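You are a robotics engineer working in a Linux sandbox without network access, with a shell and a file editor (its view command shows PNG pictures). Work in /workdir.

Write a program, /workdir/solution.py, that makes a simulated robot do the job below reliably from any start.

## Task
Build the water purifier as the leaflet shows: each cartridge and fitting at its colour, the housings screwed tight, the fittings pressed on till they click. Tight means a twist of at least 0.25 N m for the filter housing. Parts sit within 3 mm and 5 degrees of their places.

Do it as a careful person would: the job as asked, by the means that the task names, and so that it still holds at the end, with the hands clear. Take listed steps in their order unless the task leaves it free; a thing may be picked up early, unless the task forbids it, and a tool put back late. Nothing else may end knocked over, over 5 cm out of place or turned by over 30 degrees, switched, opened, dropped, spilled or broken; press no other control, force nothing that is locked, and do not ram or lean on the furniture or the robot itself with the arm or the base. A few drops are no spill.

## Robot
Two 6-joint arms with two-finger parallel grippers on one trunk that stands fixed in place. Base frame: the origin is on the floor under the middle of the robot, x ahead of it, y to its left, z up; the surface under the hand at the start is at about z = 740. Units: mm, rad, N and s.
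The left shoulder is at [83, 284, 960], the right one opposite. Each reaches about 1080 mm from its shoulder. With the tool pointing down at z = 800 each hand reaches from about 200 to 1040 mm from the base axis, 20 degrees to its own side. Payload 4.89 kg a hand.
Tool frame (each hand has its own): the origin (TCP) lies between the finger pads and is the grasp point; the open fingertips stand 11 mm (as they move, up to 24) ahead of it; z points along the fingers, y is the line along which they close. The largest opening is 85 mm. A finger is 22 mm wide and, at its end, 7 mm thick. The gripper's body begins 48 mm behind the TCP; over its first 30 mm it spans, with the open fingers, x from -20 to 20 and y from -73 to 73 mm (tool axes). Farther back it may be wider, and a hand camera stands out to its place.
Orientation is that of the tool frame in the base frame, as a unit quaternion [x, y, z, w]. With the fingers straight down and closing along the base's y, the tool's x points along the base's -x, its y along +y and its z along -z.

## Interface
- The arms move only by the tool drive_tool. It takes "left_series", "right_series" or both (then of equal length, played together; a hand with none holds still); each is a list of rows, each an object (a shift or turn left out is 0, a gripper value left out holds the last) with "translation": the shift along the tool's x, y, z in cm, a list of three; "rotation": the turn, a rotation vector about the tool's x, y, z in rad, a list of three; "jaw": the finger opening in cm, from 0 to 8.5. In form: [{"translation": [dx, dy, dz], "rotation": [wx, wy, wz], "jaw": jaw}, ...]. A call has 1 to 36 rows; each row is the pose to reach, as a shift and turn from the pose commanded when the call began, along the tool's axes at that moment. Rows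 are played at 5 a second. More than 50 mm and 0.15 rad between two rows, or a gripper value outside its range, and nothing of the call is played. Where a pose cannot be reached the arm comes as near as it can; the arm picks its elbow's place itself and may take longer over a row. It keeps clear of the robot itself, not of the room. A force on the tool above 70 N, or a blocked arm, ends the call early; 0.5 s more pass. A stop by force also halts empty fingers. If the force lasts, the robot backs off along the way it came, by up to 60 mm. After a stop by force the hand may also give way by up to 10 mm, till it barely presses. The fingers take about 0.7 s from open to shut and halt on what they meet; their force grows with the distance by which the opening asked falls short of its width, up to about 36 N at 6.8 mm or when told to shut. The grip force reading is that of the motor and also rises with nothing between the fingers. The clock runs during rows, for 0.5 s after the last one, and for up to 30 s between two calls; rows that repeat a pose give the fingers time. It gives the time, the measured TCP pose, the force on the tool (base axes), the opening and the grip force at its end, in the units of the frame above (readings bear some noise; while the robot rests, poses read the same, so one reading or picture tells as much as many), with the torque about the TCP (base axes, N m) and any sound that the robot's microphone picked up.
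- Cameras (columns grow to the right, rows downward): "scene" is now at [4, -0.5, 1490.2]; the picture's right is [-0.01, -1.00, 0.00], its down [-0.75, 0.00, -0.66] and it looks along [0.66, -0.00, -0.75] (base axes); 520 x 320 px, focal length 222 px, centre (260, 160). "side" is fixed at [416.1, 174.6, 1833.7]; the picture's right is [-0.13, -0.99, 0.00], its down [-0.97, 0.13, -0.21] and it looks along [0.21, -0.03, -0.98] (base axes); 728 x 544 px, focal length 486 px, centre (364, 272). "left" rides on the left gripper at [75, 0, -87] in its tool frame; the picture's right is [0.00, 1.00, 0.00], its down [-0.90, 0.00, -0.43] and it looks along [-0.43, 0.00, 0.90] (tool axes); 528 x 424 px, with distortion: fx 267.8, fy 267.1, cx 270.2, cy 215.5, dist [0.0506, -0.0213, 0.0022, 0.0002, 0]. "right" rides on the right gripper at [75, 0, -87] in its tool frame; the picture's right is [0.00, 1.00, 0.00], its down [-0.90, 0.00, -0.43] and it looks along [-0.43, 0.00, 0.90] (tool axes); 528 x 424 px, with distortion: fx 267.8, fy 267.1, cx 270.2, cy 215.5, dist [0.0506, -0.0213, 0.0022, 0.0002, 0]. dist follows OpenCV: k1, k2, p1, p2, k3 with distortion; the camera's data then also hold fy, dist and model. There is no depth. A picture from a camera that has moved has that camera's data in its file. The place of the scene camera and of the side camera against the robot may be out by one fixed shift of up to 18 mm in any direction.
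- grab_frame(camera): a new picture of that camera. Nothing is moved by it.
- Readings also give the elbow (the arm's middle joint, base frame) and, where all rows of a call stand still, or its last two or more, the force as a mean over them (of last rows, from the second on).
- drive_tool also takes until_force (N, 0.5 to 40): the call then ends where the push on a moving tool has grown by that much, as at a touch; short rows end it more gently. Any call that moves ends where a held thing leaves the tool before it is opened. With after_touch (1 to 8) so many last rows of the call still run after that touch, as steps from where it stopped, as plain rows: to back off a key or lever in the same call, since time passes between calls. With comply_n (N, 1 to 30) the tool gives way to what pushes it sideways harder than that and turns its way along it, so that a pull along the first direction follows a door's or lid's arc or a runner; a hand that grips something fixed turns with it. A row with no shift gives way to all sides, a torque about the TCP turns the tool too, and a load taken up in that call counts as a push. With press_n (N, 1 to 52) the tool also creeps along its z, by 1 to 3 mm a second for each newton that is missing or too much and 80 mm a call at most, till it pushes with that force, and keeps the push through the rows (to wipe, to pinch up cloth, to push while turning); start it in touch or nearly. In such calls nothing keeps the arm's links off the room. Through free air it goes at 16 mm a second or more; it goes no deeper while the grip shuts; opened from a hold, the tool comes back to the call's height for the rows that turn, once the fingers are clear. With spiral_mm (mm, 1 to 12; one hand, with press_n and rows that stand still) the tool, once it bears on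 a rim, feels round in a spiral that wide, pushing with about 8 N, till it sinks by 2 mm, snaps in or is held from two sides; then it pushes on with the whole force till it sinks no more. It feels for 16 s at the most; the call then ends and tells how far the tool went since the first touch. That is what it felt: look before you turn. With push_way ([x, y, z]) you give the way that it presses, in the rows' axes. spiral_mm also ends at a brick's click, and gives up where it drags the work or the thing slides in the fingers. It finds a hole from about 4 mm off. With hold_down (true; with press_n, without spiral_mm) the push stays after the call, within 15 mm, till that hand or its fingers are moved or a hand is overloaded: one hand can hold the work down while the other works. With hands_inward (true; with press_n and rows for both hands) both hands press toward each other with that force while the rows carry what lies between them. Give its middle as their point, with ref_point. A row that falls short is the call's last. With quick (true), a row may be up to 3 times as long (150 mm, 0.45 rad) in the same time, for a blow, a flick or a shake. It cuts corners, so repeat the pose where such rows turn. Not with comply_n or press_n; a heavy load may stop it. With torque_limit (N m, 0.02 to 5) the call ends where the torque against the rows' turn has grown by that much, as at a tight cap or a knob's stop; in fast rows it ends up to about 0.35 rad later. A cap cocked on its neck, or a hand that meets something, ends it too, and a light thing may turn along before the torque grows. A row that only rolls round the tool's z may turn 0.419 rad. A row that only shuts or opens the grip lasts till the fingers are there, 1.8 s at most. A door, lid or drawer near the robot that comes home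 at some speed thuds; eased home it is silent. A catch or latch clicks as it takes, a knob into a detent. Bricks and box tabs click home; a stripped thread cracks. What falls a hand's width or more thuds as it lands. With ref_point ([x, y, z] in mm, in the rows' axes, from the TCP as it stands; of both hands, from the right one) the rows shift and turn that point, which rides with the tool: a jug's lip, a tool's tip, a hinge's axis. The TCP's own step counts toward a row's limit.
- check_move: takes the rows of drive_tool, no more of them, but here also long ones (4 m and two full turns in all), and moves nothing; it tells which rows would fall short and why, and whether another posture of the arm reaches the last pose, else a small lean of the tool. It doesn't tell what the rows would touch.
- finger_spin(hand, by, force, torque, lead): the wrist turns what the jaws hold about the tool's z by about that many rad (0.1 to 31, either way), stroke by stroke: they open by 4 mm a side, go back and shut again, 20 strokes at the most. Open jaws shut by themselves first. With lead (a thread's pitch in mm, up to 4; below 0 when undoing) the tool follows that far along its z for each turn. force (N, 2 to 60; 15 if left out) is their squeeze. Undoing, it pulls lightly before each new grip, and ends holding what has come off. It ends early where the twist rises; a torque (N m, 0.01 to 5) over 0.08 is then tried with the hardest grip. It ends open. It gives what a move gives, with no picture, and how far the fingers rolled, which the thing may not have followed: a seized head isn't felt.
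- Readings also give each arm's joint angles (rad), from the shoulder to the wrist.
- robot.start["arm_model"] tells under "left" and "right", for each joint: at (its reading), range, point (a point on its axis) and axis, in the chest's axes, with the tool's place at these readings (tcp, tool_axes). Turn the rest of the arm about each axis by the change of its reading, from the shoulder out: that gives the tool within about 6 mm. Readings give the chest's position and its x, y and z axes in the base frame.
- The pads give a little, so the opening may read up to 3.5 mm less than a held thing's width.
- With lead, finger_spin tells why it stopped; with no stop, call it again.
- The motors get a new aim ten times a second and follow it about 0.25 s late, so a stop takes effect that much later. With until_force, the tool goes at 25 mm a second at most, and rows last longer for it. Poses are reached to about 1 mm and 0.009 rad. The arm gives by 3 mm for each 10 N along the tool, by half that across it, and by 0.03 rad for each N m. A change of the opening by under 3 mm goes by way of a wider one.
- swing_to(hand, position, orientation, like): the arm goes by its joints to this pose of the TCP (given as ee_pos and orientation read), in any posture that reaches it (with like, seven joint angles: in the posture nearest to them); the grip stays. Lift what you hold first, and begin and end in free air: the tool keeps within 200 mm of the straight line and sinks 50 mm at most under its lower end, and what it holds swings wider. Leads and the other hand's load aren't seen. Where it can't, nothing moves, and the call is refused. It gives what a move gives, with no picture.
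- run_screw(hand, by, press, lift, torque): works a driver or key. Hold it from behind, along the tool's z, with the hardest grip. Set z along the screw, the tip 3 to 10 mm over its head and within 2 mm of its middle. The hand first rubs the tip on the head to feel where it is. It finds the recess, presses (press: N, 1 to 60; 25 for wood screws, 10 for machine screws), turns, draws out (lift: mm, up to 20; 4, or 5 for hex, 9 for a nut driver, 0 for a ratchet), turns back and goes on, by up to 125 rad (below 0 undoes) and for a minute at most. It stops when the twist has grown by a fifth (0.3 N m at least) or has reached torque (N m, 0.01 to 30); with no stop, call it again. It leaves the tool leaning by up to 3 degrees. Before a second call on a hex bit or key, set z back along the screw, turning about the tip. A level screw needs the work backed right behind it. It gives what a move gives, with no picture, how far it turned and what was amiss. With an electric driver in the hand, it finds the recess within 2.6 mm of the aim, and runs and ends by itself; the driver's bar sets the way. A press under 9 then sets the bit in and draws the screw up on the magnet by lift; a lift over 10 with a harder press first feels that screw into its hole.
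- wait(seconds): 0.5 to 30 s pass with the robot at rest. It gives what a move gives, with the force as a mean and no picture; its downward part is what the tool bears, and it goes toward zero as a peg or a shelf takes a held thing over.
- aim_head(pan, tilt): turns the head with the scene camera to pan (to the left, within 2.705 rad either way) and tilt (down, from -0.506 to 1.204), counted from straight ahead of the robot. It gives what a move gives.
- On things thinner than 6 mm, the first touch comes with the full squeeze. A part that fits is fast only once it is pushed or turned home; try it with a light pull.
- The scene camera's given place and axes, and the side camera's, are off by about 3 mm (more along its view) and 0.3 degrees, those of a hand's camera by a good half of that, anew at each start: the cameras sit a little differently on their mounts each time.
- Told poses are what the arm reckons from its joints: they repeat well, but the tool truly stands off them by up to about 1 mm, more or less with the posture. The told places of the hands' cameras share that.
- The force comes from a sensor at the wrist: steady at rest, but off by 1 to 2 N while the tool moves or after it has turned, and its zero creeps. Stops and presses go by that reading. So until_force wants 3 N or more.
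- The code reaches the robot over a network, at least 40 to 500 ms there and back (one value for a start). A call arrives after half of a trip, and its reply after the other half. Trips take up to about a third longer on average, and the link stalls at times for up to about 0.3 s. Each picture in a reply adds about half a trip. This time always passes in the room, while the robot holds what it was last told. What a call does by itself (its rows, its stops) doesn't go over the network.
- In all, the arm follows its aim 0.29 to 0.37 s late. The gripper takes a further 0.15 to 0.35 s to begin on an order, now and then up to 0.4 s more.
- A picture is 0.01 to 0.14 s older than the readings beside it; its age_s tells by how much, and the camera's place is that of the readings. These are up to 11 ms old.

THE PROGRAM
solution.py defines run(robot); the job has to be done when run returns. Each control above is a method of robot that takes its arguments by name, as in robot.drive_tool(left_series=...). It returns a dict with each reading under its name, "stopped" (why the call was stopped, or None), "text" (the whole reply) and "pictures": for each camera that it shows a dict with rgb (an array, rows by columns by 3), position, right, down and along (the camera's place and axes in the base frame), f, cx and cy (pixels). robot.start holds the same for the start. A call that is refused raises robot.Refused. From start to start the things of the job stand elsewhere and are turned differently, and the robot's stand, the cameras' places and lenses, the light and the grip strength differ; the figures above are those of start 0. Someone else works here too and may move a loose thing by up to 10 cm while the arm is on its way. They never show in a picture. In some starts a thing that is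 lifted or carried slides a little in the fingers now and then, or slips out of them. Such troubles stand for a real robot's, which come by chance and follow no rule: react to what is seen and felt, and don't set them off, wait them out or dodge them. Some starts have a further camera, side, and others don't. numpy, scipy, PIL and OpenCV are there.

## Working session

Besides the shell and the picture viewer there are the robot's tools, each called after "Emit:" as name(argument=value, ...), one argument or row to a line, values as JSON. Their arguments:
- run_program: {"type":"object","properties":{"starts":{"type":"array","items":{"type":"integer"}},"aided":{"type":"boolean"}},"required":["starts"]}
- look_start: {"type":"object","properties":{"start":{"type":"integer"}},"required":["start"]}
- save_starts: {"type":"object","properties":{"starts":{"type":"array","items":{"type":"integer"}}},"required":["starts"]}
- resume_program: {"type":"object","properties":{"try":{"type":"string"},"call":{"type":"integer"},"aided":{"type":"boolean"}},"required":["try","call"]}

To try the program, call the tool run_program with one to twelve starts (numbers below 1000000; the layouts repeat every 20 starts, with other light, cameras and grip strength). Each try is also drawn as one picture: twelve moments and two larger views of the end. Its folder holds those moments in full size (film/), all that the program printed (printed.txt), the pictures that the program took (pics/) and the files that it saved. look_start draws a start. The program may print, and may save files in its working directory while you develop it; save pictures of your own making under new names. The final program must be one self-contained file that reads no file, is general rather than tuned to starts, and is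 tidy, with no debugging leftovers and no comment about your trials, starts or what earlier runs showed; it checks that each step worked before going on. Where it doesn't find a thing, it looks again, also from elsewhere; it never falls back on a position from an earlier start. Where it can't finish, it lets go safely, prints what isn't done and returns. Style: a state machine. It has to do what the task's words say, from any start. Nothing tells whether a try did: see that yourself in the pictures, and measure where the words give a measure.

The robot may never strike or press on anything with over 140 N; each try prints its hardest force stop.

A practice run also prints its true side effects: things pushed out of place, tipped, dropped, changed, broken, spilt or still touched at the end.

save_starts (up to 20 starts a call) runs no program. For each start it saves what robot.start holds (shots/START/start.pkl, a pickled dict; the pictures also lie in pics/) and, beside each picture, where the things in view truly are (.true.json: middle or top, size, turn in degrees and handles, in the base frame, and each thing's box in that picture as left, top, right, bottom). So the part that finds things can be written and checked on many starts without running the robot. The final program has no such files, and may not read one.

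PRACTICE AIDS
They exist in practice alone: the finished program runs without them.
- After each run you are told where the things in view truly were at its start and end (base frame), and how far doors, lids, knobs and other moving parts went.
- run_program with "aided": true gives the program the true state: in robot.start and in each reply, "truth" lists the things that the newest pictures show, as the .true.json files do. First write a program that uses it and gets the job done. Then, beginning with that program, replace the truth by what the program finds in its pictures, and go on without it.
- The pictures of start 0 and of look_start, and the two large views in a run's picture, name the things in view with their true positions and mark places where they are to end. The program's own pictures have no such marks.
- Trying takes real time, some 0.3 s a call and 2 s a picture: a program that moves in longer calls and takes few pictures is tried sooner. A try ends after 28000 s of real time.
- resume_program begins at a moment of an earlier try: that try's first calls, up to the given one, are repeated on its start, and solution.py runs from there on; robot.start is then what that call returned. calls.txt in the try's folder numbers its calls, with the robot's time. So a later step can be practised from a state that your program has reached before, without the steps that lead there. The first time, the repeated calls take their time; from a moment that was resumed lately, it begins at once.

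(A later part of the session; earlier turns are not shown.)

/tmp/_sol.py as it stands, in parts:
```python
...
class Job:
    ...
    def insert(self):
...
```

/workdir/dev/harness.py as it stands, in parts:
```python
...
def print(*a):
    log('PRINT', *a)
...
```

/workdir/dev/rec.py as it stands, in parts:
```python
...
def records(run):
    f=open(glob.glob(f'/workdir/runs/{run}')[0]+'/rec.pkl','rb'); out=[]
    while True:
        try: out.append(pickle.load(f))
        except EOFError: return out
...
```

```bash
cd /workdir && ls runs/011_start25 runs/013_start25 runs/011_start25/film && cat dev/rec.py dev/lib.py dev/e1.py dev/truth.py && sed -n 1,140p runs/011_start25/log.txt | cut -c1-220
```

```text
runs/011_start25:
calls.txt
film
film.png
log.txt
pics
printed.txt
rec.pkl
snap110.pkl
snap12.pkl
snap126.pkl
snap143.pkl
snap158.pkl
snap191.pkl
snap30.pkl
snap48.pkl
snap63.pkl
snap80.pkl
snap95.pkl
solution.py

runs/011_start25/film:
00_0s.png
01_34s.png
02_51s.png
03_76s.png
04_105s.png
05_133s.png
06_160s.png
07_208s.png
08_245s.png
09_307s.png
10_360s.png
11_436s.png

runs/013_start25:
calls.txt
film
film.png
log.txt
printed.txt
rec.pkl
solution.py
import pickle,glob,sys,numpy as np
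def records(run):
    f=open(glob.glob(f'/workdir/runs/{run}')[0]+'/rec.pkl','rb'); out=[]
    while True:
        try: out.append(pickle.load(f))
        except EOFError: return out
def changes(run,upto=9999):
    """things that moved while no hand was near"""
    prev=None
    for r in records(run):
        o=r['reply']; T=o.get('truth')
        if r['n']>upto: break
        if r['name']=='grab_frame' or not T or not prev or len(T)!=len(prev): prev=T; continue
        for a,b in zip(prev,T):
            d=np.linalg.norm(np.subtract(a['centre'],b['centre']))
            near=min(np.linalg.norm(np.subtract(o[h+'_ee_pos'],b['centre'])) for h in ('left','right'))
            if d>4 and near>60: print(r['n'],o['t'],a['name'],a['centre'],'->',b['centre'],'tilt',a['tilt'],b['tilt'],'L',o['left_ee_pos'],'R',o['right_ee_pos'],[l for l in o['text'].split('\n') if 'heard' in l],o['stopped'])
        prev=T
if __name__=='__main__':
    for a in sys.argv[1:]: print(a); changes(a)
import glob,pickle,sys,os,time
_src=''.join(open(f).read() for f in sorted(glob.glob('/workdir/src/[0-9]*.py')))
open('/tmp/_sol.py','w').write(_src)
exec(compile(_src,'/tmp/_sol.py','exec'))
np.set_printoptions(precision=2,suppress=True,linewidth=170)
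def toolpose(l,h):
    T=np.eye(4); T[:3,:3]=Rotation.from_quat(l[h+'_orientation']).as_matrix(); T[:3,3]=l[h+'_ee_pos']; return T
def loadv(f,h,mount=CAMERA_MOUNT,white=None):
    p=pickle.load(open(f,'rb')); T=toolpose(p['last'],h)
    if white is None: white=np.array([104,108,104.]) if h=='left' else np.array([116,118,116.])
    v=View(p,T,p['last'][h+'_width'],mount); v.balance(white); return v
def show(v,items=(),box=None,size=None,zoom=3,mask=False,label=None):
    """items: (body,pose)"""
    im=np.clip(v.rgb[:,:,::-1]*135,0,255).astype(np.uint8)
    if mask: im[v.free==0,2]=140
    if box is None and items and size:
        uv=np.vstack([v.project(apply(p,b.points)) for b,p in items]); c=(uv.min(0)+uv.max(0))/2; s=(uv.max(0)-uv.min(0)).max()/2*1.15+6
        box=(c[0]-s,c[1]-s,c[0]+s,c[1]+s)
    if box is None: box=(0,0,im.shape[1],im.shape[0])
    if size: zoom=size/(box[2]-box[0])
    W,H=(size,size) if size else (int((box[2]-box[0])*zoom),int((box[3]-box[1])*zoom))
    M=np.array([[-zoom,0,box[2]*zoom],[0,-zoom,box[3]*zoom]],float)
    im=cv2.warpAffine(im,M,(W,H),flags=cv2.INTER_CUBIC)
    for b,p in items:
        rows=b.edges(apply(inverse(p),v.eye))
        for u in v.project(apply(p,rows[:,:3])):
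            q=np.clip(M@[*u,1],-5000,5000); cv2.circle(im,(int(q[0]*8),int(q[1]*8)),8,(0,255,255),-1,cv2.LINE_AA,3)
    if label: cv2.putText(im,label,(3,14),0,.5,(255,0,255),1,cv2.LINE_AA)
    return im
def sheet(ims,cols,f='/workdir/pics/a.png'):
    ims=list(ims); ims+=[ims[0]*0]*(-len(ims)%cols)
    cv2.imwrite(f,np.vstack([np.hstack(ims[i:i+cols]) for i in range(0,len(ims),cols)]))
def tr(R,*names):
    log('       ',' '.join(f"{t['name'].split()[0][:3]}{[int(v) for v in t['centre']]}{int(t['yaw'])}/{t['tilt']}" for t in R.truth if any(n in t['name'] for n in names) and abs(t['centre'][1]+14)<120).replace(', ',','))
def experiment(j,R):
    h=j.hand=j.hands[0]; N=('base','hous','bung')
    x,y=481.5-1.8,-14.5+.4
    T=h.tool
    T=placed(T,(x,y,892.5)); h.feel(placed(T,(x,y,1000)),T,6); tr(R,*N)
    h.grip(70); tr(R,*N)
    h.play([{'translation':[0,0,.23]}]); h.twist(-2.8); tr(R,*N)
    h.grip(0); tr(R,*N)
    h.play([{'translation':[0,0,-.1]}]); tr(R,*N); h.play([{'translation':[0,0,.1]}])
    h.twist(5.7,lead=2.9); tr(R,*N)
    h.grip(70); tr(R,*N)
    for k in range(3): h.reply=R.wait(seconds=1)
import json,glob,pickle
def things(s):
    out=[]
    for f in glob.glob(f'/workdir/shots/{s}/pics/*.true.json'):
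        for t in json.load(open(f))['things']:
            if not any(o['name']==t['name'] and o['centre']==t['centre'] for o in out): out.append(t)
    return sorted(out,key=lambda t:t['name'])
if __name__=='__main__':
  for s in range(20):
    d=pickle.load(open(f'/workdir/shots/{s}/start.pkl','rb'))
    print('==',s,list(d['pictures']),d['left_ee_pos'],d['right_ee_pos'],d['chest position'],d['head pan, tilt'])
    print('; '.join(f"{t['name'].split()[0][:4]}{t['name'].split()[1][:4]} {[int(x) for x in t['centre']]} {int(t['yaw'])}"+(f" T{t['tilt']}" if t['tilt'] else '') for t in things(s)))
SURVEY [sealing ring] call 0
  1 t2 l 6  p[ 450.3  380.  1099.8] r-0.24 F[0.9 0.9 0.2] Tz0.0 w85.1 g0  
  2 pic left
  3 pic right
  4 t5 l 8  p[ 739.7  378.9 1100.2] r-0.14 F[-0.6  0.2  0.5] Tz-0.02 w85.1 g0  
  5 pic left
  6 pic right
  7 t8 l 8  p[ 720.8  140.1 1100.9] r0.22 F[ 0.3  0.3 -0.5] Tz0.0 w85.1 g0  
  8 pic left
  9 pic right
  10 t12 l 8  p[ 449.2  111.9 1099.5] r0.39 F[0.7 0.7 0.1] Tz-0.02 w85.1 g0  
  11 pic left
  12 pic right
      fit base v8 w3 d[2.1 0.6 0. ] r[ 0.  0. -0.] q0.83
     base [566.  -45.  769.5] ERR[-0.  -0.   1.5] tilt 0/0 yaw 0.2/0.0
     leaflet [909.6   4.  871. ] 
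     tray [ 563.3 -292.4  747. ] 
     tray [582.7 289.6 747. ] 
     filter housing [662.9 317.7 801.6] ERR[ 0.9 -0.3  0.6] tilt 0/0
     filter housing [792.1 370.7 797.6] ERR[ 1.1 -0.3  0.6] tilt 0/0
     filter housing [659.9 192.5 801.6] ERR[ 0.9 -0.5  0.6] tilt 0/0
     sediment cartridge [ 535.  -408.7  789.3] ERR[-1.  -0.7  0.3] tilt 0/0
     carbon cartridge [ 567.2 -231.8  789.3] ERR[-0.8 -0.8  0.3] tilt 0/0
     membrane cartridge [ 643.3 -277.3  789.3] ERR[-0.7 -0.3  0.3] tilt 0/0
     tap knob [ 419.8 -329.1  757.8] ERR[-1.2 -1.1  0.8] tilt 0/0
     top bung [398.9 312.6 750.2] ERR[ 0.9 -0.4  0.2] tilt 0/0
     top bung [402.6 238.4 750.2] ERR[ 1.6 -0.6  0.2] tilt 0/0
     top bung [569.4  87.4 750.2] ERR[ 0.4 -0.6  0.2] tilt 0/0
     pressure gauge [ 758.7 -413.1  754.7] ERR[-0.3 -0.1 -0.3] tilt 65/65 yaw -13.0/-85.0
     inlet elbow [ 675.7 -211.7  760.4] ERR[-1.3 -0.7  0.4] tilt 0/0 yaw 46.4/47.0
     sealing ring [483.7 380.  754.5] ERR[0.7 0.  0.5] tilt 0/0
     sealing ring [483.7 199.9 754.5] ERR[ 0.7 -0.1  0.5] tilt 0/0
     sealing ring [483.8 290.  754.5] ERR[0.8 0.  0.5] tilt 0/0
     spout [ 556.9 -322.3  809.5] 
    mount [ 1.9  0.1 -4.3] [ 0.6 -0.9  0.8]
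    mount [-2.1  1.3  1.4] [-0.2  0.4 -1.2]
CHOOSE [sealing ring] call 12
    plan right sealing ring at [483.7 199.9 754.5] cost 3.5 w59 lean 0/0 mount [481.4 -15.2 772. ] cpu 0.4
AIM [sealing ring] call 12
  13 t28 l 6  p[ 430.7  329.3 1100.6] r-0.12 F[ 1.4 -0.5 -0.1] Tz-0.01 w85.1 g0  
  14 t33 r 17  p[484.5 199.7 920.2] r-0.25 F[-1.7 -3.2 -0.3] Tz0.01 w85.1 g0  
  15 t34 r 1 jaw71  p[484.6 199.6 920.3] r-0.25 F[-1.6 -3.1  0. ] Tz0.0 w71.3 g0  
  16 pic right
      fit sealing ring v1 w2 d[-0.9 -0.1  0. ] r[0. 0. 0.] q0.80
  17 t37 r 4  p[483.2 200.3 797.6] r-0.26 F[-1.8 -2.8  0.2] Tz0.02 w71.3 g0  
  18 pic right
      fit sealing ring v2 w2 d[0.2 0.2 0. ] r[0. 0. 0.] q0.76
      fit sealing ring v2 w5 d[-0.2 -0.3  0.9] r[-0.3  0.1  0. ] q0.78
    => ERR[0.1 0.  0.5] tilt 0/0 | base 
GRASP [sealing ring] call 18
  19 t40 r 12 {'until_force': 6} p[483.4 199.8 770.7] r-0.25 F[-0.1  0.1  0.3] Tz0.0 w71.3 g0  
  20 t42 r 1 jaw49  p[483.1 200.  772.7] r-0.25 F[-0.8 -0.7  4.5] Tz0.01 w58.4 g33  
  21 t44 r 4  p[483.3 199.9 805.7] r-0.25 F[-0.7  0.1 -0.8] Tz-0.02 w58.4 g33  
    => ERR[ 0.3 -0.1  1.7] tilt 0/0 | base 
CARRY [sealing ring] call 21
  22 t46 r 6  p[481.3 -15.5 836.9] r-0.26 F[0.4 0.9 0. ] Tz-0.02 w58.4 g33  
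  23 pic right
      fit base v1 w3 d[1.  0.2 0. ] r[0. 0. 0.] q0.84
    => ERR[0.4 0.5 1.9] tilt 0/1 | base ERR[1.  0.1 1.5] tilt 0/0 yaw 0.2/0.0
ALIGN [sealing ring] call 23
  24 t48 r 2  p[481.9 -14.8 815.6] r-0.26 F[ 0.2  0.2 -0.5] Tz0.0 w58.4 g32  
  25 pic right
      fit base v1 w3 d[-0.4  0.4  0. ] r[ 0.  0. -0.] q0.84
      fit sealing ring v1 w1 d[-0.6 -0.6  0. ] r[0. 0. 0.] q0.78
      fit sealing ring v1 w3 d[ 0.3  0.3 -0.8] r[-0.5  0.5  0. ] q0.94
    => ERR[-0.5 -0.1  0.8] tilt 1/0 | base ERR[0.6 0.6 1.5] tilt 0/0 yaw 0.2/0.0
INSERT [sealing ring] call 25
  26 t51 r 13 {'until_force': 6} p[482.3 -13.9 799.3] r-0.26 F[ 0.   0.2 -0.2] Tz-0.01 w58.4 g32 STOP row 10 (right hand): the force on the tool changed by as much as was asked; the commanded  
  27 t57 r 6 {'press_n': 12, 'spiral_mm': 4} p[481.  -15.2 791.9] r-0.25 F[-0.2  1.2  1.2] Tz-0.01 w58.4 g32 STOP row 6 (right hand): it sank and bears again, or is held from two sides; the commanded pose the right tool 
  28 t58 r 1 jaw71  p[481.  -15.2 791.9] r-0.25 F[-0.3  1.3 -0.4] Tz0.0 w71.3 g0  
  29 t60 r 3  p[481.  -15.2 818.4] r-0.25 F[-0.4  0.2 -0.1] Tz0.0 w71.3 g0  
    => ERR[-0.1 -0.3  2.1] tilt 0/0 | base 
VERIFY [sealing ring] call 29
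  30 pic right
      fit base v1 w3 d[-0.2 -0.2  0. ] r[ 0.   0.  -0.1] q0.83
      fit sealing ring v1 w1 d[ 0.   0.  -0.3] r[0. 0. 0.] q0.74
PRINT sealing ring mounted
    => ERR[0.8 0.3 0.8] tilt 0/0 | base ERR[0.4 0.4 1.5] tilt 0/0 yaw 0.2/0.0
CHOOSE [sealing ring] call 30
    plan left sealing ring at [483.8 290.  754.5] cost 3.8 w59 lean 0/0 mount [566.3 -14.4 772. ] cpu 0.4
AIM [sealing ring] call 30
  31 t64 r 13  p[ 450.5 -450.6 1100. ] r-0.43 F[ 0.6  2.2 -0.1] Tz-0.01 w71.3 g0  
  32 t66 l 6  p[483.5 290.6 919.8] r-0.01 F[0.6 0.6 0.8] Tz0.02 w85.1 g0  
  33 t68 l 1 jaw71  p[483.5 290.7 919.7] r-0.01 F[0.2 0.4 0.6] Tz0.02 w71.3 g0  
  34 pic left
      fit sealing ring v1 w2 d[-0.1  0.6  0. ] r[0. 0. 0.] q0.78
  35 t70 l 4  p[483.4 290.6 798.3] r-0.01 F[0.  0.9 0.6] Tz0.0 w71.3 g0  
  36 pic left
      fit sealing ring v2 w2 d[ 0.1 -0.2  0. ] r[0. 0. 0.] q0.80
      fit sealing ring v2 w5 d[-0.4  0.   0.8] r[-0.2  0.2  0. ] q0.81
    => ERR[0.8 0.4 0.5] tilt 0/0 | base 
GRASP [sealing ring] call 36
  37 t74 l 12 {'until_force': 6} p[484.4 290.2 770. ] r-0.01 F[-0.1 -0.3  0.3] Tz0.0 w71.3 g0  
  38 t76 l 1 jaw49  p[484.3 290.2 770.2] r-0.01 F[ 0.1 -0.8  1.1] Tz0.0 w58.7 g34  
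  39 t77 l 4  p[484.  290.2 804.8] r-0.01 F[ 0.2 -0.2 -0.8] Tz-0.01 w58.7 g33  
    => ERR[ 1.   0.1 -1.2] tilt 0/1 | base 
CARRY [sealing ring] call 39
  40 t80 l 10  p[566.1 -15.3 836.3] r-0.01 F[1.5 1.8 0.1] Tz0.01 w58.7 g33  
  41 pic left
      fit base v1 w3 d[ 0.3 -0.5  0. ] r[0.  0.  0.2] q0.79
    => ERR[ 1.1 -0.3 -0.7] tilt 0/1 | base ERR[ 0.7 -0.1  1.5] tilt 0/0 yaw 0.3/0.0
ALIGN [sealing ring] call 41
  42 t82 l 2  p[566.1 -14.1 816.4] r-0.01 F[1.5 1.1 0.3] Tz0.01 w58.7 g34  
  43 pic left
      fit base v1 w3 d[ 0. -0.  0.] r[0. 0. 0.] q0.77
      fit sealing ring v1 w1 d[ 0.2 -0.1  0. ] r[0. 0. 0.] q0.76
      fit sealing ring v1 w3 d[-1.   0.5  1.7] r[0.1 0.2 0. ] q0.91
    => ERR[0.4 0.3 1. ] tilt 0/1 | base ERR[ 0.7 -0.1  1.5] tilt 0/0 yaw 0.4/0.0
INSERT [sealing ring] call 43
  44 t86 l 15 {'until_force': 6} p[567.7 -15.6 798.1] r-0.01 F[ 0.3 -0.1 -0.2] Tz0.01 w58.7 g34 STOP row 12 (left hand): the force on the tool changed by as much as was asked; the commanded p 
  45 t97 l 6 {'press_n': 12, 'spiral_mm': 4} p[566.4 -14.3 792. ] r-0.04 F[-0.2  0.3  0.7] Tz0.01 w58.7 g34 STOP row 6 (left hand): it sank and bears again, or is held from two sides; the commanded pose  the left tool we
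  46 t99 l 1 jaw71  p[566.4 -14.4 792. ] r-0.04 F[ 0.1  0.2 -0.3] Tz0.01 w71.6 g0  
  47 t100 l 3  p[566.3 -14.4 819. ] r-0.04 F[ 0.1 -0.2 -0.3] Tz-0.03 w71.6 g0  
    => ERR[0.8 0.1 4.6] tilt 0/0 | base 
VERIFY [sealing ring] call 47
  48 pic left
      fit base v1 w3 d[0.3 0.3 0. ] r[0. 0. 0.] q0.80
      fit sealing ring v1 w1 d[ 0.   0.  -0.3] r[0. 0. 0.] q0.70
PRINT sealing ring mounted
    => ERR[ 1.8 -0.6  0.8] tilt 0/0 | base ERR[ 1.  -0.8  1.5] tilt 0/0 yaw 0.4/0.0
CHOOSE [sealing ring] call 48
    plan left sealing ring at [483.7 380.  754.5] cost 3.6 w59 lean 0/0 mount [651.3 -14.  772. ] cpu 0.2
AIM [sealing ring] call 48
  49 t106 l 17  p[483.6 380.2 919.9] r0.81 F[-3.9 -4.9 -1.2] Tz-0.01 w71.6 g0  
  50 pic left
      fit sealing ring v1 w2 d[0.  0.6 0. ] r[0. 0. 0.] q0.77
  51 t108 l 4  p[484.2 381.  797.7] r0.83 F[-3.6 -4.1 -1.2] Tz0.02 w71.6 g0  
  52 pic left
      fit sealing ring v2 w2 d[-0.1  0.1  0. ] r[0. 0. 0.] q0.79
      fit sealing ring v2 w5 d[-0.1 -0.1  0.1] r[ 0.6 -0.2  0. ] q0.79
    => ERR[0.6 0.7 0.5] tilt 0/0 | base 
GRASP [sealing ring] call 52
  53 t111 l 12 {'until_force': 6} p[483.6 380.6 770.4] r0.82 F[ 0.4 -0.3  0.3] Tz0.0 w71.6 g0  
  54 t113 l 1 jaw49  p[483.5 380.5 772.8] r0.82 F[-1.5 -0.5  7.1] Tz-0.03 w58.4 g34  
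  55 t115 l 4  p[483.5 380.8 805.6] r0.82 F[-0.3 -0.2 -1.3] Tz-0.04 w58.4 g34  
    => ERR[0.5 0.8 2.6] tilt 0/0 | base 
CARRY [sealing ring] call 55
  56 t118 l 13  p[651.8 -13.9 835.8] r0.72 F[ 1.6  2.2 -0.3] Tz-0.04 w58.4 g34  
  57 pic left
      fit base v1 w3 d[-1.   0.2  0. ] r[ 0.   0.  -0.1] q0.91
```

View /workdir/start0/pics/000_side.png

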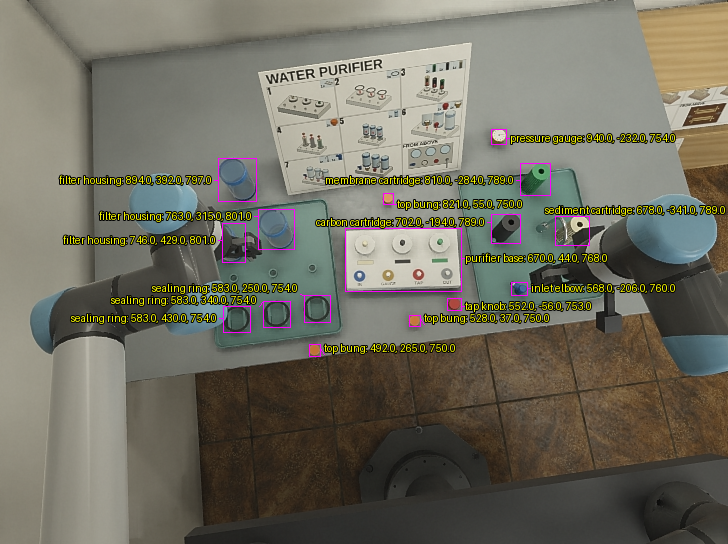

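```bash
cd /workdir && sed -n 140,420p runs/011_start25/log.txt | grep -v " pic " | cut -c1-170 | awk 'NR>14' | grep -v "^  [0-9]* t[0-9]* . [0-9]*  p" | head -170
```

```text
      fit base v1 w3 d[ 0.1 -0.1  0. ] r[ 0.  0. -0.] q0.87
      fit sealing ring v1 w1 d[0. 0. 1.] r[0. 0. 0.] q0.93
PRINT sealing ring mounted
    => ERR[0.6 0.2 0.8] tilt 0/0 | base ERR[ 0.4 -0.7  1.5] tilt 0/0 yaw 0.5/0.0
CHOOSE [sediment cartridge] call 63
    plan right sediment cartridge at [ 535.  -408.7  789.3] cost 0.3 w39 lean 0/0 mount [481.6 -15.2 784. ] cpu 0.2
AIM [sediment cartridge] call 63
  66 t135 r 1 jaw51  p[ 534.9 -408.8  920.1] r-0.53 F[0.5 1.7 0. ] Tz0.01 w51.2 g0  
      fit sediment cartridge v1 w2 d[0.4 0.5 0. ] r[0. 0. 0.] q0.89
      fit sediment cartridge v2 w2 d[0.1 0.2 0. ] r[0. 0. 0.] q0.89
      fit sediment cartridge v2 w5 d[-0.8 -0.2  1.8] r[-0.2 -0.1  0. ] q0.94
    => ERR[-0.5  0.   0.3] tilt 0/0 | base 
GRASP [sediment cartridge] call 69
  70 t142 r 22 {'until_force': 6} p[ 535.4 -408.2  827.7] r-0.52 F[-0.6  0.   0.5] Tz0.0 w51.2 g0  
  71 t144 r 1 jaw29  p[ 535.4 -408.2  827.8] r-0.52 F[-0.2  0.1  0.6] Tz-0.01 w39.3 g36  
    => ERR[-0.4  0.2  0.2] tilt 0/0 | base 
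CARRY [sediment cartridge] call 72
      fit base v1 w3 d[-0.1  0.3  0. ] r[ 0.   0.  -0.1] q0.92
    => ERR[-0.6 -0.3  0.2] tilt 0/0 | base ERR[ 0.2 -0.5  1.5] tilt 0/0 yaw 0.4/0.0
ALIGN [sediment cartridge] call 74
      fit base v1 w3 d[ 0. -0.  0.] r[ 0.  0. -0.] q0.91
      fit sediment cartridge v1 w1 d[ 0.3  0.5 -0. ] r[0. 0. 0.] q0.85
      fit sediment cartridge v1 w3 d[-0.5 -0.8  1.1] r[ 0.3 -0.2 -0. ] q0.92
    => ERR[-0.2  0.  -0. ] tilt 0/0 | base ERR[ 0.3 -0.5  1.5] tilt 0/0 yaw 0.4/0.0
INSERT [sediment cartridge] call 76
  77 t156 r 14 {'until_force': 6} p[481.7 -15.3 867.7] r-0.52 F[ 0.3 -0.3  0.6] Tz-0.02 w39.3 g35 STOP row 14 (right hand): the force on the tool changed by as much as wa
  78 t158 r 1 jaw51  p[481.7 -15.3 867.7] r-0.52 F[ 0.1 -0.2  0.1] Tz0.0 w51.2 g0  
    => ERR[-0.1  1.1  0.2] tilt 0/0 | base 
VERIFY [sediment cartridge] call 79
      fit base v1 w3 d[-0.  -0.1  0. ] r[ 0.   0.  -0.1] q0.93
      fit sediment cartridge v1 w1 d[ 0.   0.  -0.5] r[ 0.  0. -0.] q0.73
PRINT sediment cartridge mounted
    => ERR[-0.4  1.2  0.3] tilt 0/0 | base ERR[ 0.3 -0.6  1.5] tilt 0/0 yaw 0.3/0.0
CHOOSE [carbon cartridge] call 80
    plan right carbon cartridge at [ 567.2 -231.8  789.3] cost 0.0 w39 lean 0/0 mount [566.1 -14.4 784. ] cpu 0.2
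AIM [carbon cartridge] call 80
      fit carbon cartridge v1 w2 d[0.6 0.2 0. ] r[0. 0. 0.] q0.95
      fit carbon cartridge v2 w2 d[0.1 0.2 0. ] r[0. 0. 0.] q0.92
      fit carbon cartridge v2 w5 d[-0.6 -0.4  1.6] r[-0.1 -0.2  0. ] q0.96
    => ERR[-0.2 -0.5  0.3] tilt 0/0 | base 
GRASP [carbon cartridge] call 84
  85 t170 r 22 {'until_force': 6} p[ 568.1 -231.4  828. ] r-0.42 F[0.5 0.5 0.1] Tz0.02 w51.2 g0  
  86 t172 r 1 jaw29  p[ 568.1 -231.3  828.1] r-0.41 F[-0.2  0.   0.7] Tz0.01 w39.3 g36  
    => ERR[-0.1  0.5  0.2] tilt 0/0 | base 
CARRY [carbon cartridge] call 87
      fit base v1 w3 d[-0.4 -0.2  0. ] r[ 0.  0. -0.] q0.95
    => ERR[-0.2 -0.5  0.7] tilt 0/1 | base ERR[-0.2 -0.8  1.5] tilt 0/0 yaw 0.3/0.0
ALIGN [carbon cartridge] call 89
      fit base v1 w3 d[0.1 0.2 0. ] r[ 0.   0.  -0.1] q0.97
      fit carbon cartridge v1 w1 d[-0.1 -0.1  0. ] r[0. 0. 0.] q0.83
      fit carbon cartridge v1 w3 d[-0.3 -0.3  0.6] r[ 0.2 -0.2  0. ] q0.85
    => ERR[-0.5  0.2  0.7] tilt 0/1 | base ERR[-0.1 -0.5  1.5] tilt 0/0 yaw 0.2/0.0
INSERT [carbon cartridge] call 91
  92 t182 r 14 {'until_force': 6} p[565.9 -14.3 868.1] r-0.32 F[0.4 0.  1. ] Tz0.02 w39.3 g35 STOP row 14 (right hand): the force on the tool changed by as much as was as
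  93 t184 r 1 jaw51  p[565.8 -14.4 868.1] r-0.32 F[-0.3  0.   0.2] Tz0.01 w51.2 g0  
    => ERR[ 0.8 -0.2  0.6] tilt 0/0 | base 
VERIFY [carbon cartridge] call 94
      fit base v1 w3 d[0.1 0.  0. ] r[0.  0.  0.1] q0.97
      fit carbon cartridge v1 w1 d[0.  0.  0.3] r[ 0.  0. -0.] q0.72
PRINT carbon cartridge mounted
    => ERR[ 0.9 -0.3  0.3] tilt 0/0 | base ERR[ 0.  -0.5  1.5] tilt 0/0 yaw 0.3/0.0
CHOOSE [membrane cartridge] call 95
    plan right membrane cartridge at [ 643.3 -277.3  789.3] cost 0.0 w39 lean 0/0 mount [650.4 -13.9 784. ] cpu 0.3
AIM [membrane cartridge] call 95
      fit membrane cartridge v1 w2 d[1.1 1.  0. ] r[0. 0. 0.] q0.94
      fit membrane cartridge v2 w2 d[ 0.  -0.1  0. ] r[0. 0. 0.] q0.92
      fit membrane cartridge v2 w5 d[-0.6 -0.2  1.2] r[-0.2 -0.   0. ] q0.95
    => ERR[0.4 0.6 0.3] tilt 0/0 | base 
GRASP [membrane cartridge] call 99
  100 t196 r 22 {'until_force': 6} p[ 645.4 -276.1  828. ] r-0.25 F[0.3 0.1 0.6] Tz0.01 w51.2 g0  
  101 t198 r 1 jaw29  p[ 645.5 -276.1  828.1] r-0.25 F[ 0.1 -0.1  0.5] Tz0.0 w38.0 g32  
    => ERR[0.9 1.1 0.4] tilt 0/0 | base 
CARRY [membrane cartridge] call 102
      fit base v1 w3 d[-1.2 -0.5  0. ] r[0. 0. 0.] q0.97
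    => ERR[-0.1  1.3  0.9] tilt 0/0 | base ERR[-1.2 -0.9  1.5] tilt 0/0 yaw 0.3/0.0
ALIGN [membrane cartridge] call 104
      fit base v1 w3 d[0.6 0.2 0. ] r[0.  0.  0.1] q0.97
      fit membrane cartridge v1 w1 d[-0.8 -0.8 -0. ] r[0. 0. 0.] q0.85
      fit membrane cartridge v1 w3 d[-0.5 -0.5  0.7] r[ 0. -0.  0.] q0.88
    => ERR[-0.1  0.6  0.2] tilt 0/1 | base ERR[-0.7 -0.7  1.5] tilt 0/0 yaw 0.4/0.0
INSERT [membrane cartridge] call 106
  107 t208 r 14 {'until_force': 6} p[650.3 -12.8 868.1] r-0.38 F[-0.4 -0.6  1.2] Tz-0.01 w38.0 g32 STOP row 14 (right hand): the force on the tool changed by as much as w
  108 t210 r 1 jaw51  p[650.3 -12.8 868.1] r-0.38 F[-0.1 -0.1 -0.1] Tz-0.01 w51.2 g0  
    => ERR[-0.3  1.3  0.6] tilt 0/0 | base 
VERIFY [membrane cartridge] call 109
      fit base v1 w3 d[ 0.2 -0.1  0. ] r[ 0.  0. -0.] q0.97
      fit membrane cartridge v1 w1 d[0.  0.  0.2] r[ 0.  0. -0.] q0.72
PRINT membrane cartridge mounted
    => ERR[-0.2  0.9  0.3] tilt 0/0 | base ERR[-0.5 -0.8  1.5] tilt 0/0 yaw 0.4/0.0
CHOOSE [top bung] call 110
    plan right top bung at [569.4  87.4 750.2] cost 3.6 w23.5 lean 0/0 mount [480.8 -15.2 864. ] cpu 1.4
AIM [top bung] call 110
  112 t217 r 1 jaw36  p[569.5  88.  920.7] r0.07 F[0.8 0.1 0. ] Tz-0.01 w35.3 g0  
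      fit top bung v1 w2 d[-0.5  0.3  0. ] r[0. 0. 0.] q0.97
      fit top bung v2 w2 d[-0.1  0.1  0. ] r[0. 0. 0.] q0.94
      fit top bung v2 w5 d[ 0.1 -0.   0.4] r[ 1.3 -3.7  0. ] q0.95
    => ERR[-0.2 -0.1  0.2] tilt 0/0 | base 
GRASP [top bung] call 115
  116 t223 r 14 {'until_force': 6} p[568.6  87.5 776.2] r0.07 F[ 0.3  0.6 -0.2] Tz0.02 w35.3 g0  
  117 t225 r 1 jaw14  p[569.6  87.7 776.4] r0.08 F[-0.3  0.6  0. ] Tz0.02 w23.8 g37  
    => ERR[-0.   0.5  0.4] tilt 0/1 | base 
CARRY [top bung] call 118
      fit base v1 w3 d[0.2 0.1 0. ] r[ 0.   0.  -0.1] q0.95
    => ERR[-0.  -0.1 -0.2] tilt 0/1 | base ERR[-0.3 -0.7  1.5] tilt 0/0 yaw 0.2/0.0
ALIGN [top bung] call 120
      fit base v1 w3 d[ 0.4 -0.1  0. ] r[ 0.  0. -0.] q0.97
      fit top bung v1 w1 d[-0.3 -0.2 -0. ] r[0. 0. 0.] q0.83
      fit top bung v1 w3 d[-2.2 -1.3  3. ] r[-3.5  5.9 -0. ] q0.83
    => ERR[-0.  -0.2  0. ] tilt 0/1 | base ERR[ 0.1 -0.8  1.5] tilt 0/0 yaw 0.2/0.0
INSERT [top bung] call 122
  123 t235 r 12 {'until_force': 6} p[482.1 -14.3 900.1] r0.01 F[-0.6 -0.2  0.5] Tz0.01 w23.8 g36 STOP row 12 (right hand): the force on the tool changed by as much as was
  124 t236 r 1 jaw36  p[482.2 -14.3 900.1] r0.01 F[-0.4  0.  -0.2] Tz0.0 w35.3 g0  
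    => ERR[-0.3  0.3  0.1] tilt 0/0 | base 
VERIFY [top bung] call 125
      fit base v1 w3 d[-0.2  0.2  0. ] r[0. 0. 0.] q0.96
      fit top bung v1 w1 d[0. 0. 1.] r[ 0.  0. -0.] q0.80
PRINT top bung mounted
    => ERR[-0.8  0.3  0.2] tilt 0/0 | base ERR[-0.1 -0.6  1.5] tilt 0/0 yaw 0.2/0.0
CHOOSE [top bung] call 126
    plan left top bung at [402.6 238.4 750.2] cost 4.0 w23.5 lean 0/0 mount [565.7 -14.4 864. ] cpu 0.7
AIM [top bung] call 126
  129 t247 l 1 jaw36  p[402.9 238.8 920.6] r0.13 F[-0.3 -0.3 -0.4] Tz0.0 w35.3 g0  
      fit top bung v1 w2 d[-0.6  0.5  0. ] r[0. 0. 0.] q0.96
      fit top bung v2 w2 d[-0.2  0.1  0. ] r[0. 0. 0.] q0.93
      fit top bung v2 w5 d[ 0.1 -0.1  0. ] r[-1.  -1.3  0. ] q0.93
    => ERR[ 0.8 -0.   0.2] tilt 0/0 | base 
GRASP [top bung] call 132
  133 t253 l 14 {'until_force': 6} p[402.5 239.  775.4] r0.14 F[0.  0.6 0.8] Tz0.01 w35.3 g0  
  134 t255 l 1 jaw14  p[402.5 239.1 775.4] r0.14 F[0.1 0.7 0.6] Tz0.02 w23.8 g36  
    => ERR[ 1.1  0.8 -0.2] tilt 0/1 | base 
CARRY [top bung] call 135
      fit base v1 w3 d[ 0.9 -0.4  0. ] r[0.  0.  0.2] q0.88
    => ERR[ 1.  -0.3 -0.8] tilt 0/1 | base ERR[ 0.8 -1.   1.5] tilt 0/0 yaw 0.4/0.0
ALIGN [top bung] call 137
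      fit base v1 w3 d[0.  0.4 0. ] r[0. 0. 0.] q0.98
      fit top bung v1 w1 d[-0.4  0.1  0. ] r[0. 0. 0.] q0.80
      fit top bung v1 w3 d[-2.7  0.7  3.5] r[ 1.6  6.  -0. ] q0.82
    => ERR[ 1.4  0.6 -0.3] tilt 0/1 | base ERR[ 0.8 -0.5  1.5] tilt 0/0 yaw 0.4/0.0
INSERT [top bung] call 139
  140 t265 l 13 {'until_force': 6} p[567.2 -14.5 899.7] r0.25 F[-0.3  0.3  1.3] Tz0.01 w23.8 g36 STOP row 13 (left hand): the force on the tool changed by as much as was 
  141 t267 l 1 jaw36  p[567.2 -14.5 899.7] r0.25 F[0.  0.4 0.6] Tz0.0 w35.6 g0  
    => ERR[ 0.8 -0.4 -0.3] tilt 0/0 | base 
VERIFY [top bung] call 142
      fit base v1 w3 d[ 0. -0.  0.] r[ 0.   0.  -0.1] q0.98
      fit top bung v1 w1 d[0.  0.  0.3] r[0. 0. 0.] q0.90
PRINT top bung mounted
    => ERR[ 0.6 -0.3  0.2] tilt 0/0 | base ERR[ 0.8 -0.5  1.5] tilt 0/0 yaw 0.4/0.0
CHOOSE [top bung] call 143
    plan left top bung at [398.9 312.6 750.2] cost 3.9 w23.5 lean 0/0 mount [651.1 -13.8 864. ] cpu 0.4
AIM [top bung] call 143
      fit top bung v1 w2 d[-0.4  0.4  0. ] r[0. 0. 0.] q0.97
      fit top bung v2 w2 d[0.  0.1 0. ] r[0. 0. 0.] q0.95
      fit top bung v2 w5 d[-0.1  0.   0.8] r[-0.1 -3.7  0. ] q0.96
    => ERR[0.5 0.1 0.2] tilt 0/0 | base 
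GRASP [top bung] call 147
  148 t278 l 14 {'until_force': 6} p[398.9 313.4 776.3] r-0.08 F[-0.2  0.1  0.7] Tz0.0 w35.6 g0  
  149 t280 l 1 jaw14  p[399.  313.4 776.3] r-0.08 F[-0.1  0.2  1. ] Tz-0.01 w23.8 g36  
    => ERR[0.3 0.6 0. ] tilt 0/0 | base 
CARRY [top bung] call 150
      fit base v1 w3 d[-1.  0.  0.] r[ 0.  0. -0.] q0.96
    => ERR[0.6 0.4 1. ] tilt 0/0 | base ERR[-0.2 -0.5  1.5] tilt 0/0 yaw 0.3/0.0
ALIGN [top bung] call 152
      fit base v1 w3 d[ 0.5 -0.1  0. ] r[ 0.  0. -0.] q0.94
      fit top bung v1 w1 d[-0.6  0.3  0. ] r[0. 0. 0.] q0.85
      fit top bung v1 w3 d[-1.9  1.1  2.7] r[ 3.   5.2 -0. ] q0.82
    => ERR[0.8 0.1 0.5] tilt 0/0 | base ERR[ 0.3 -0.5  1.5] tilt 0/0 yaw 0.3/0.0
INSERT [top bung] call 154
  155 t290 l 12 {'until_force': 6} p[651.5 -14.9 900.6] r-0.07 F[-0.9  0.   1.7] Tz0.0 w23.8 g36 STOP row 12 (left hand): the force on the tool changed by as much as was 
  156 t292 l 1 jaw36  p[651.5 -14.9 900.6] r-0.07 F[-0.9 -0.2  1. ] Tz0.0 w35.3 g0  
    => ERR[0.  0.6 0.6] tilt 0/0 | base 
```

```bash
cd /workdir && cut -c1-230 runs/012_start25/log.txt | head -60; cut -c1-230 runs/013_start25/log.txt | head -30; ls pics | head -50
```

```text
tilt [-0.3  0.1]
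  159 t323 l 32 {'until_force': 6} p[481.3 -14.3 896.9] r0.06 F[ 0.5 -0.3 -1.2] Tz0.0 w57.1 g33  
        pur[566,-44,768]0/0 top[566,-14,874]-45/0 top[651,-15,874]-175/0 top[482,-15,874]108/0 fil[481,-14,848]114/0
  160 t324 l 1  p[481.3 -14.3 896.5] r0.06 F[ 0.1 -0.4 -1.3] Tz-0.01 w57.1 g32  
        pur[566,-44,768]0/0 top[566,-14,874]-45/0 top[651,-15,874]-175/0 top[482,-15,874]108/0 fil[481,-14,847]114/0
  161 t325 l 1  p[481.5 -14.3 895.1] r0.06 F[ 0.  -0.6 -1.4] Tz-0.01 w57.1 g32  
        pur[566,-44,768]0/0 top[566,-14,874]-45/0 top[651,-15,874]-175/0 top[482,-15,874]108/0 fil[481,-14,846]114/0
  162 t326 l 1  p[481.5 -14.2 895.1] r0.06 F[ 0.4 -0.6 -1.4] Tz-0.01 w57.1 g32  
        pur[566,-44,768]0/0 top[566,-14,874]-45/0 top[651,-15,874]-175/0 top[482,-15,874]108/0 fil[481,-14,846]114/0
  163 t328 l 1  p[481.5 -14.1 894.2] r0.06 F[ 0.6 -0.4 -1.1] Tz0.0 w57.1 g34  
        pur[566,-44,768]0/0 top[566,-14,874]-45/0 top[651,-15,874]-175/0 top[482,-15,874]108/0 fil[481,-14,845]114/0
  164 t329 l 1  p[481.6 -14.3 892.8] r0.06 F[ 0.1 -0.4 -1.2] Tz-0.02 w57.1 g33  
        pur[566,-44,768]0/0 top[566,-14,874]-45/0 top[651,-15,874]-175/0 top[482,-15,874]108/0 fil[481,-14,843]114/0
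  165 t330 l 1  p[481.6 -14.3 892.5] r0.06 F[ 0.3 -0.7 -1.1] Tz-0.01 w57.1 g32  
        pur[566,-44,768]0/0 top[566,-14,874]-45/0 top[651,-15,874]-175/0 top[482,-15,874]108/0 fil[481,-14,843]114/0
  166 t331 l 1  p[481.4 -14.4 891.6] r0.06 F[ 0.8 -0.4 -1.6] Tz0.0 w57.1 g32  
        pur[566,-44,768]0/0 top[566,-14,874]-45/0 top[651,-15,874]-175/0 top[482,-15,874]108/0 fil[481,-15,842]114/0
  167 t332 l 1  p[481.3 -14.5 890.2] r0.06 F[ 0.5  0.1 -1.8] Tz-0.02 w57.1 g32  
        pur[565,-44,768]0/0 top[565,-14,874]-45/0 top[650,-15,874]-175/0 top[482,-15,874]108/0 fil[481,-14,841]114/0
  168 t333 l 1  p[481.3 -14.5 890.2] r0.06 F[ 0.5  0.  -0.1] Tz-0.01 w57.1 g32  
        pur[565,-44,768]0/0 top[565,-14,874]-45/0 top[650,-15,874]-175/0 top[482,-15,874]108/0 fil[481,-14,841]114/0
  169 t334 l 1  p[481.3 -14.5 890.2] r0.06 F[0.6 0.1 2.6] Tz-0.03 w57.1 g33  
        pur[565,-44,768]0/0 top[565,-14,874]-45/0 top[650,-15,874]-175/0 top[482,-15,874]108/0 fil[481,-14,841]114/0
  170 t336 l 1  p[481.3 -14.5 890.2] r0.06 F[0.  0.7 4.8] Tz-0.03 w57.1 g32  
        pur[565,-44,768]0/0 top[565,-14,874]-45/0 top[650,-15,874]-175/0 top[482,-15,874]108/0 fil[481,-14,841]114/0
tilt [-0.3  0.1]
  171 t337 l 1  p[481.3 -14.5 890.2] r0.04 F[-0.2  0.3  5.1] Tz0.03 w57.1 g33  
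        pur[565,-44,768]0/0 top[565,-14,874]-45/0 top[650,-15,874]-175/0 top[482,-15,874]108/0 fil[481,-14,841]113/0
  172 t338 l 1  p[481.3 -14.5 890.2] r0.01 F[0.  0.5 4.7] Tz0.02 w57.1 g33  
        pur[565,-44,768]0/0 top[565,-14,874]-45/0 top[650,-15,874]-175/0 top[482,-15,874]108/0 fil[481,-14,841]111/0
  173 t339 l 1  p[481.3 -14.5 890.2] r-0.03 F[-0.8  0.1  4.7] Tz0.01 w57.1 g32  
        pur[565,-44,768]0/0 top[565,-14,874]-45/0 top[650,-15,874]-175/0 top[482,-15,874]108/0 fil[481,-14,841]109/0
  174 t340 l 1  p[481.3 -14.5 890.1] r-0.05 F[0.  0.5 4.6] Tz0.04 w57.1 g33  
        pur[565,-44,768]0/0 top[565,-14,874]-45/0 top[650,-15,874]-175/0 top[482,-15,874]108/0 fil[481,-14,841]108/0
  175 t341 l 1  p[481.3 -14.5 890.1] r-0.09 F[0.  0.8 5.1] Tz0.03 w57.1 g33  
        pur[565,-44,768]0/0 top[565,-14,874]-45/0 top[650,-15,874]-175/0 top[482,-15,874]108/0 fil[481,-14,841]106/0
  176 t342 l 1  p[481.3 -14.5 890.1] r-0.11 F[-0.1  1.   4.5] Tz0.02 w57.1 g33  
        pur[565,-44,768]0/0 top[565,-14,874]-45/0 top[650,-15,874]-175/0 top[482,-15,874]108/0 fil[481,-14,841]105/0
  177 t343 l 1  p[481.3 -14.5 890. ] r-0.31 F[1.  0.5 5.3] Tz0.02 w57.1 g32  
        pur[565,-44,768]0/0 top[565,-14,874]-45/0 top[650,-15,874]-175/0 top[482,-15,874]108/0 fil[481,-15,841]93/0
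  178 t344 l 1  p[481.3 -14.5 890. ] r-0.52 F[1.4 0.9 3.4] Tz0.03 w57.1 g33  
        pur[565,-44,768]0/0 top[565,-14,874]-45/0 top[650,-15,874]-175/0 top[482,-15,874]108/0 fil[481,-14,841]81/0
  179 t346 l 1  p[481.3 -14.4 889.9] r-0.71 F[1.8 1.2 3. ] Tz0.01 w57.1 g33  
        pur[565,-44,768]0/0 top[565,-14,874]-45/0 top[650,-15,874]-175/0 top[482,-15,874]108/0 fil[481,-14,841]70/0
END t=345.6 real=71 left=['filter housing', 'filter housing', 'filter housing', 'tap knob', 'pressure gauge', 'spout', 'inlet elbow']
  159 t323 l 32 {'until_force': 6} p[479.9 -14.2 892.7] r0.06 F[ 0.3 -0.1 -1.1] Tz-0.01 w57.1 g33  
        pur[566,-44,768]0/0 top[566,-14,874]-45/0 top[651,-15,874]-175/0 top[482,-15,874]108/0 fil[479,-14,843]114/0
  160 t325 l 1 jaw70  p[479.8 -14.2 892.6] r0.06 F[ 0.2 -0.2 -0.1] Tz-0.01 w71.0 g0  
        pur[566,-44,768]0/0 top[566,-14,874]-45/0 top[651,-15,874]-175/0 top[482,-15,874]108/0 fil[481,-15,841]115/0
  161 t326 l 1  p[480.  -14.2 890.6] r0.06 F[ 0.4 -0.9 -0.1] Tz-0.01 w71.0 g0  
  162 t328 l 8  p[480.  -14.3 890.7] r2.87 F[-5.8 -7.1 -1.2] Tz-0.03 w71.0 g0  
        pur[566,-44,768]0/0 top[566,-14,874]-45/0 top[651,-15,874]-175/0 top[482,-15,874]108/0 fil[481,-15,841]115/0
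  163 t330 l 1 jaw0  p[481.2 -13.4 890.8] r2.87 F[-2.4 -5.  -1.7] Tz-0.05 w57.8 g39  
        pur[566,-44,768]0/0 top[566,-14,874]-45/0 top[651,-15,874]-175/0 top[482,-15,874]108/0 fil[481,-15,841]115/0
  164 t332 l 1  p[481.2 -13.4 890.8] r2.87 F[-2.2 -4.8 -1.8] Tz-0.05 w57.8 g40  
        pur[566,-44,768]0/0 top[566,-14,874]-45/0 top[651,-15,874]-175/0 top[482,-15,874]108/0 fil[481,-15,841]115/0
  165 t333 l 1  p[481.2 -13.4 890.8] r2.87 F[-2.2 -4.9 -1.4] Tz-0.05 w57.8 g40  
  166 t337 l 16  p[479.8 -13.7 888.2] r-2.83 F[4.3 5.4 3.4] Tz0.03 w57.8 g40  
        pur[565,-44,768]0/0 top[565,-14,874]-45/0 top[650,-15,874]-175/0 top[482,-14,874]108/0 fil[481,-14,838]148/0
  167 t338 l 1 jaw70  p[479.9 -13.6 887.1] r-2.84 F[4.7 3.1 0.8] Tz-0.02 w70.0 g0  
        pur[565,-44,768]0/0 top[565,-14,874]-45/0 top[650,-15,874]-175/0 top[482,-14,874]108/0 fil[481,-14,838]148/0
  168 t340 l wait {'seconds': 1} p[479.9 -13.6 887.1] r-2.84 F[4.5 3.3 0.9] Tz-0.02 w70.0 g0  
  169 t342 l wait {'seconds': 1} p[479.9 -13.6 887.1] r-2.84 F[4.4 3.1 0.8] Tz-0.02 w70.0 g0  
  170 t344 l wait {'seconds': 1} p[479.9 -13.6 887.1] r-2.84 F[4.8 3.1 0.8] Tz-0.01 w70.0 g0  
END t=343.6 real=57 left=['filter housing', 'filter housing', 'filter housing', 'tap knob', 'pressure gauge', 'spout', 'inlet elbow']
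a.png
b.png
hands.png
leaf.png
parts.png
side0.png
side1.png
top0.png
top1.png
```

```bash
cd /workdir && cat > /tmp/tz.py <<'E'
import sys; sys.path.insert(0,'/workdir/dev')
from rec import *
from scipy.spatial.transform import Rotation
for run in ('011_start0','011_start21','011_start22','011_start25'):
    for h in ('left','right'):
        d=[]
        for r in records(run):
            o=r['reply']
            if r['name']=='grab_frame' or h+'_ee_pos' not in o: continue
            R=Rotation.from_quat(o[h+'_orientation']).as_matrix()
            if R[2,2]<-0.999 and o[h+'_finger_force']<2: d.append((o[h+'_joint angles'][6],o[h+'_wrist_torque'][2],np.linalg.norm(o[h+'_ft_force'])))
        d=np.array(d); print(run,h,'roll',d[:,0].min().round(2),d[:,0].max().round(2),'Tz',d[:,1].min(),d[:,1].max(),'F',d[:,2].max().round(1))
E
python /tmp/tz.py; grep -h -A22 "^SCREW" runs/011_start21/log.txt | cut -c1-200 | head -50; cat runs/011_start21/printed.txt | tail -20
```

```text
011_start0 left roll -0.76 0.87 Tz -0.04 0.05 F 2.1
011_start0 right roll -1.37 0.32 Tz -0.04 0.04 F 4.3
011_start21 left roll -2.9 2.9 Tz -0.28 0.22 F 8.9
011_start21 right roll -0.85 0.33 Tz -0.12 0.03 F 2.5
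011_start22 left roll -0.25 0.48 Tz -0.02 0.02 F 1.9
011_start22 right roll -2.07 0.35 Tz -0.1 0.05 F 5.5
011_start25 left roll -2.91 2.91 Tz -0.05 0.03 F 14.5
011_start25 right roll -0.53 0.31 Tz -0.02 0.02 F 3.6
SCREW [filter housing] call 167
  168 t293 l 1 jaw53  p[679.4 119.3 890.3] r-0.96 F[0.2 0.2 0.3] Tz0.0 w57.7 g11  
  169 t295 l 6 {'torque_limit': 0.35} p[677.9 119.3 889.7] r-2.90 F[-3.8 -0.7 -0.7] Tz-0.06 w57.4 g11  
  170 t297 l 1 jaw70  p[678.6 119.5 889.7] r-2.90 F[-2.1  0.2 -1.1] Tz-0.06 w71.3 g0  heard: thud
  171 t301 l 16  p[678.5 119.6 889.2] r2.90 F[ 6.1 -0.2  1.1] Tz0.22 w71.3 g0  
  172 t303 l 1 jaw53  p[678.2 119.  889.4] r2.90 F[ 3.2 -3.   1.3] Tz0.24 w58.0 g11  
  173 t307 l 16 {'torque_limit': 0.35} p[678.  119.5 886.8] r-2.90 F[-11.6  -0.4  -2.1] Tz-0.24 w58.0 g11  
  174 t308 l 1 jaw70  p[679.  119.7 886.9] r-2.90 F[-8.2  0.6 -2.1] Tz-0.28 w70.4 g0  
  175 t312 l 16  p[678.6 119.6 886.6] r2.90 F[ 0.2 -0.4 -0.3] Tz0.01 w70.4 g0  
  176 t314 l 1 jaw53  p[678.4 118.9 887. ] r2.90 F[-2.8 -3.3  0.5] Tz0.02 w58.0 g10  
  177 t318 l 16 {'torque_limit': 0.35} p[678.1 119.5 884.2] r-2.90 F[-12.2  -0.3  -2.3] Tz-0.23 w58.0 g10  
  178 t319 l 1 jaw70  p[679.  119.6 884. ] r-2.90 F[-8.5  0.8 -2.4] Tz-0.27 w70.7 g0  
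  179 t323 l 16  p[678.8 119.6 884. ] r2.90 F[-0.1  0.  -0.3] Tz-0.01 w70.7 g0  
  180 t324 l 1 jaw53  p[678.5 119.1 884.4] r2.90 F[ 0.2 -4.  -0.3] Tz-0.01 w57.4 g11  
  181 t328 l 16 {'torque_limit': 0.35} p[677.4 119.5 881.7] r-2.90 F[-14.7  -0.2  -0.5] Tz-0.22 w56.7 g10  
  182 t331 l 1 jaw70  p[677.4 119.5 881.7] r-2.90 F[-8.3  0.4 -1.2] Tz-0.27 w70.7 g0  
  183 t335 l 16  p[678.7 119.4 881.4] r2.90 F[ 0.  -0.4  0.3] Tz0.0 w70.7 g0  
  184 t336 l 1 jaw53  p[678.5 119.  881.4] r2.90 F[ 0.  -3.3  0.4] Tz0.0 w57.7 g11  
  185 t338 l 16 {'torque_limit': 0.35} p[679.2 119.5 880.4] r1.15 F[-2.8  0.9 -0.7] Tz-0.32 w58.0 g8 STOP row 6 (left hand): the held thing left the tool; the commanded pose is now the measured on 
  186 t339 l 1  p[679.5 119.9 880.6] r1.13 F[-1.7  0.9 -0.7] Tz0.2 w58.0 g13  
  187 t340 l 1  p[679.  119.2 880.5] r1.09 F[-2.9  0.2 -0.6] Tz0.08 w57.7 g12  
  188 t341 l 1  p[679.3 119.5 880.6] r1.05 F[-2.   0.3 -0.7] Tz0.09 w57.4 g11  
  189 t343 l 1 jaw70  p[679.3 119.5 880.6] r1.04 F[-2.2  0.4 -0.5] Tz-0.09 w70.1 g0  
END t=418.9 left=['filter housing', 'filter housing', 'tap knob', 'pressure gauge', 'spout', 'inlet elbow']
```

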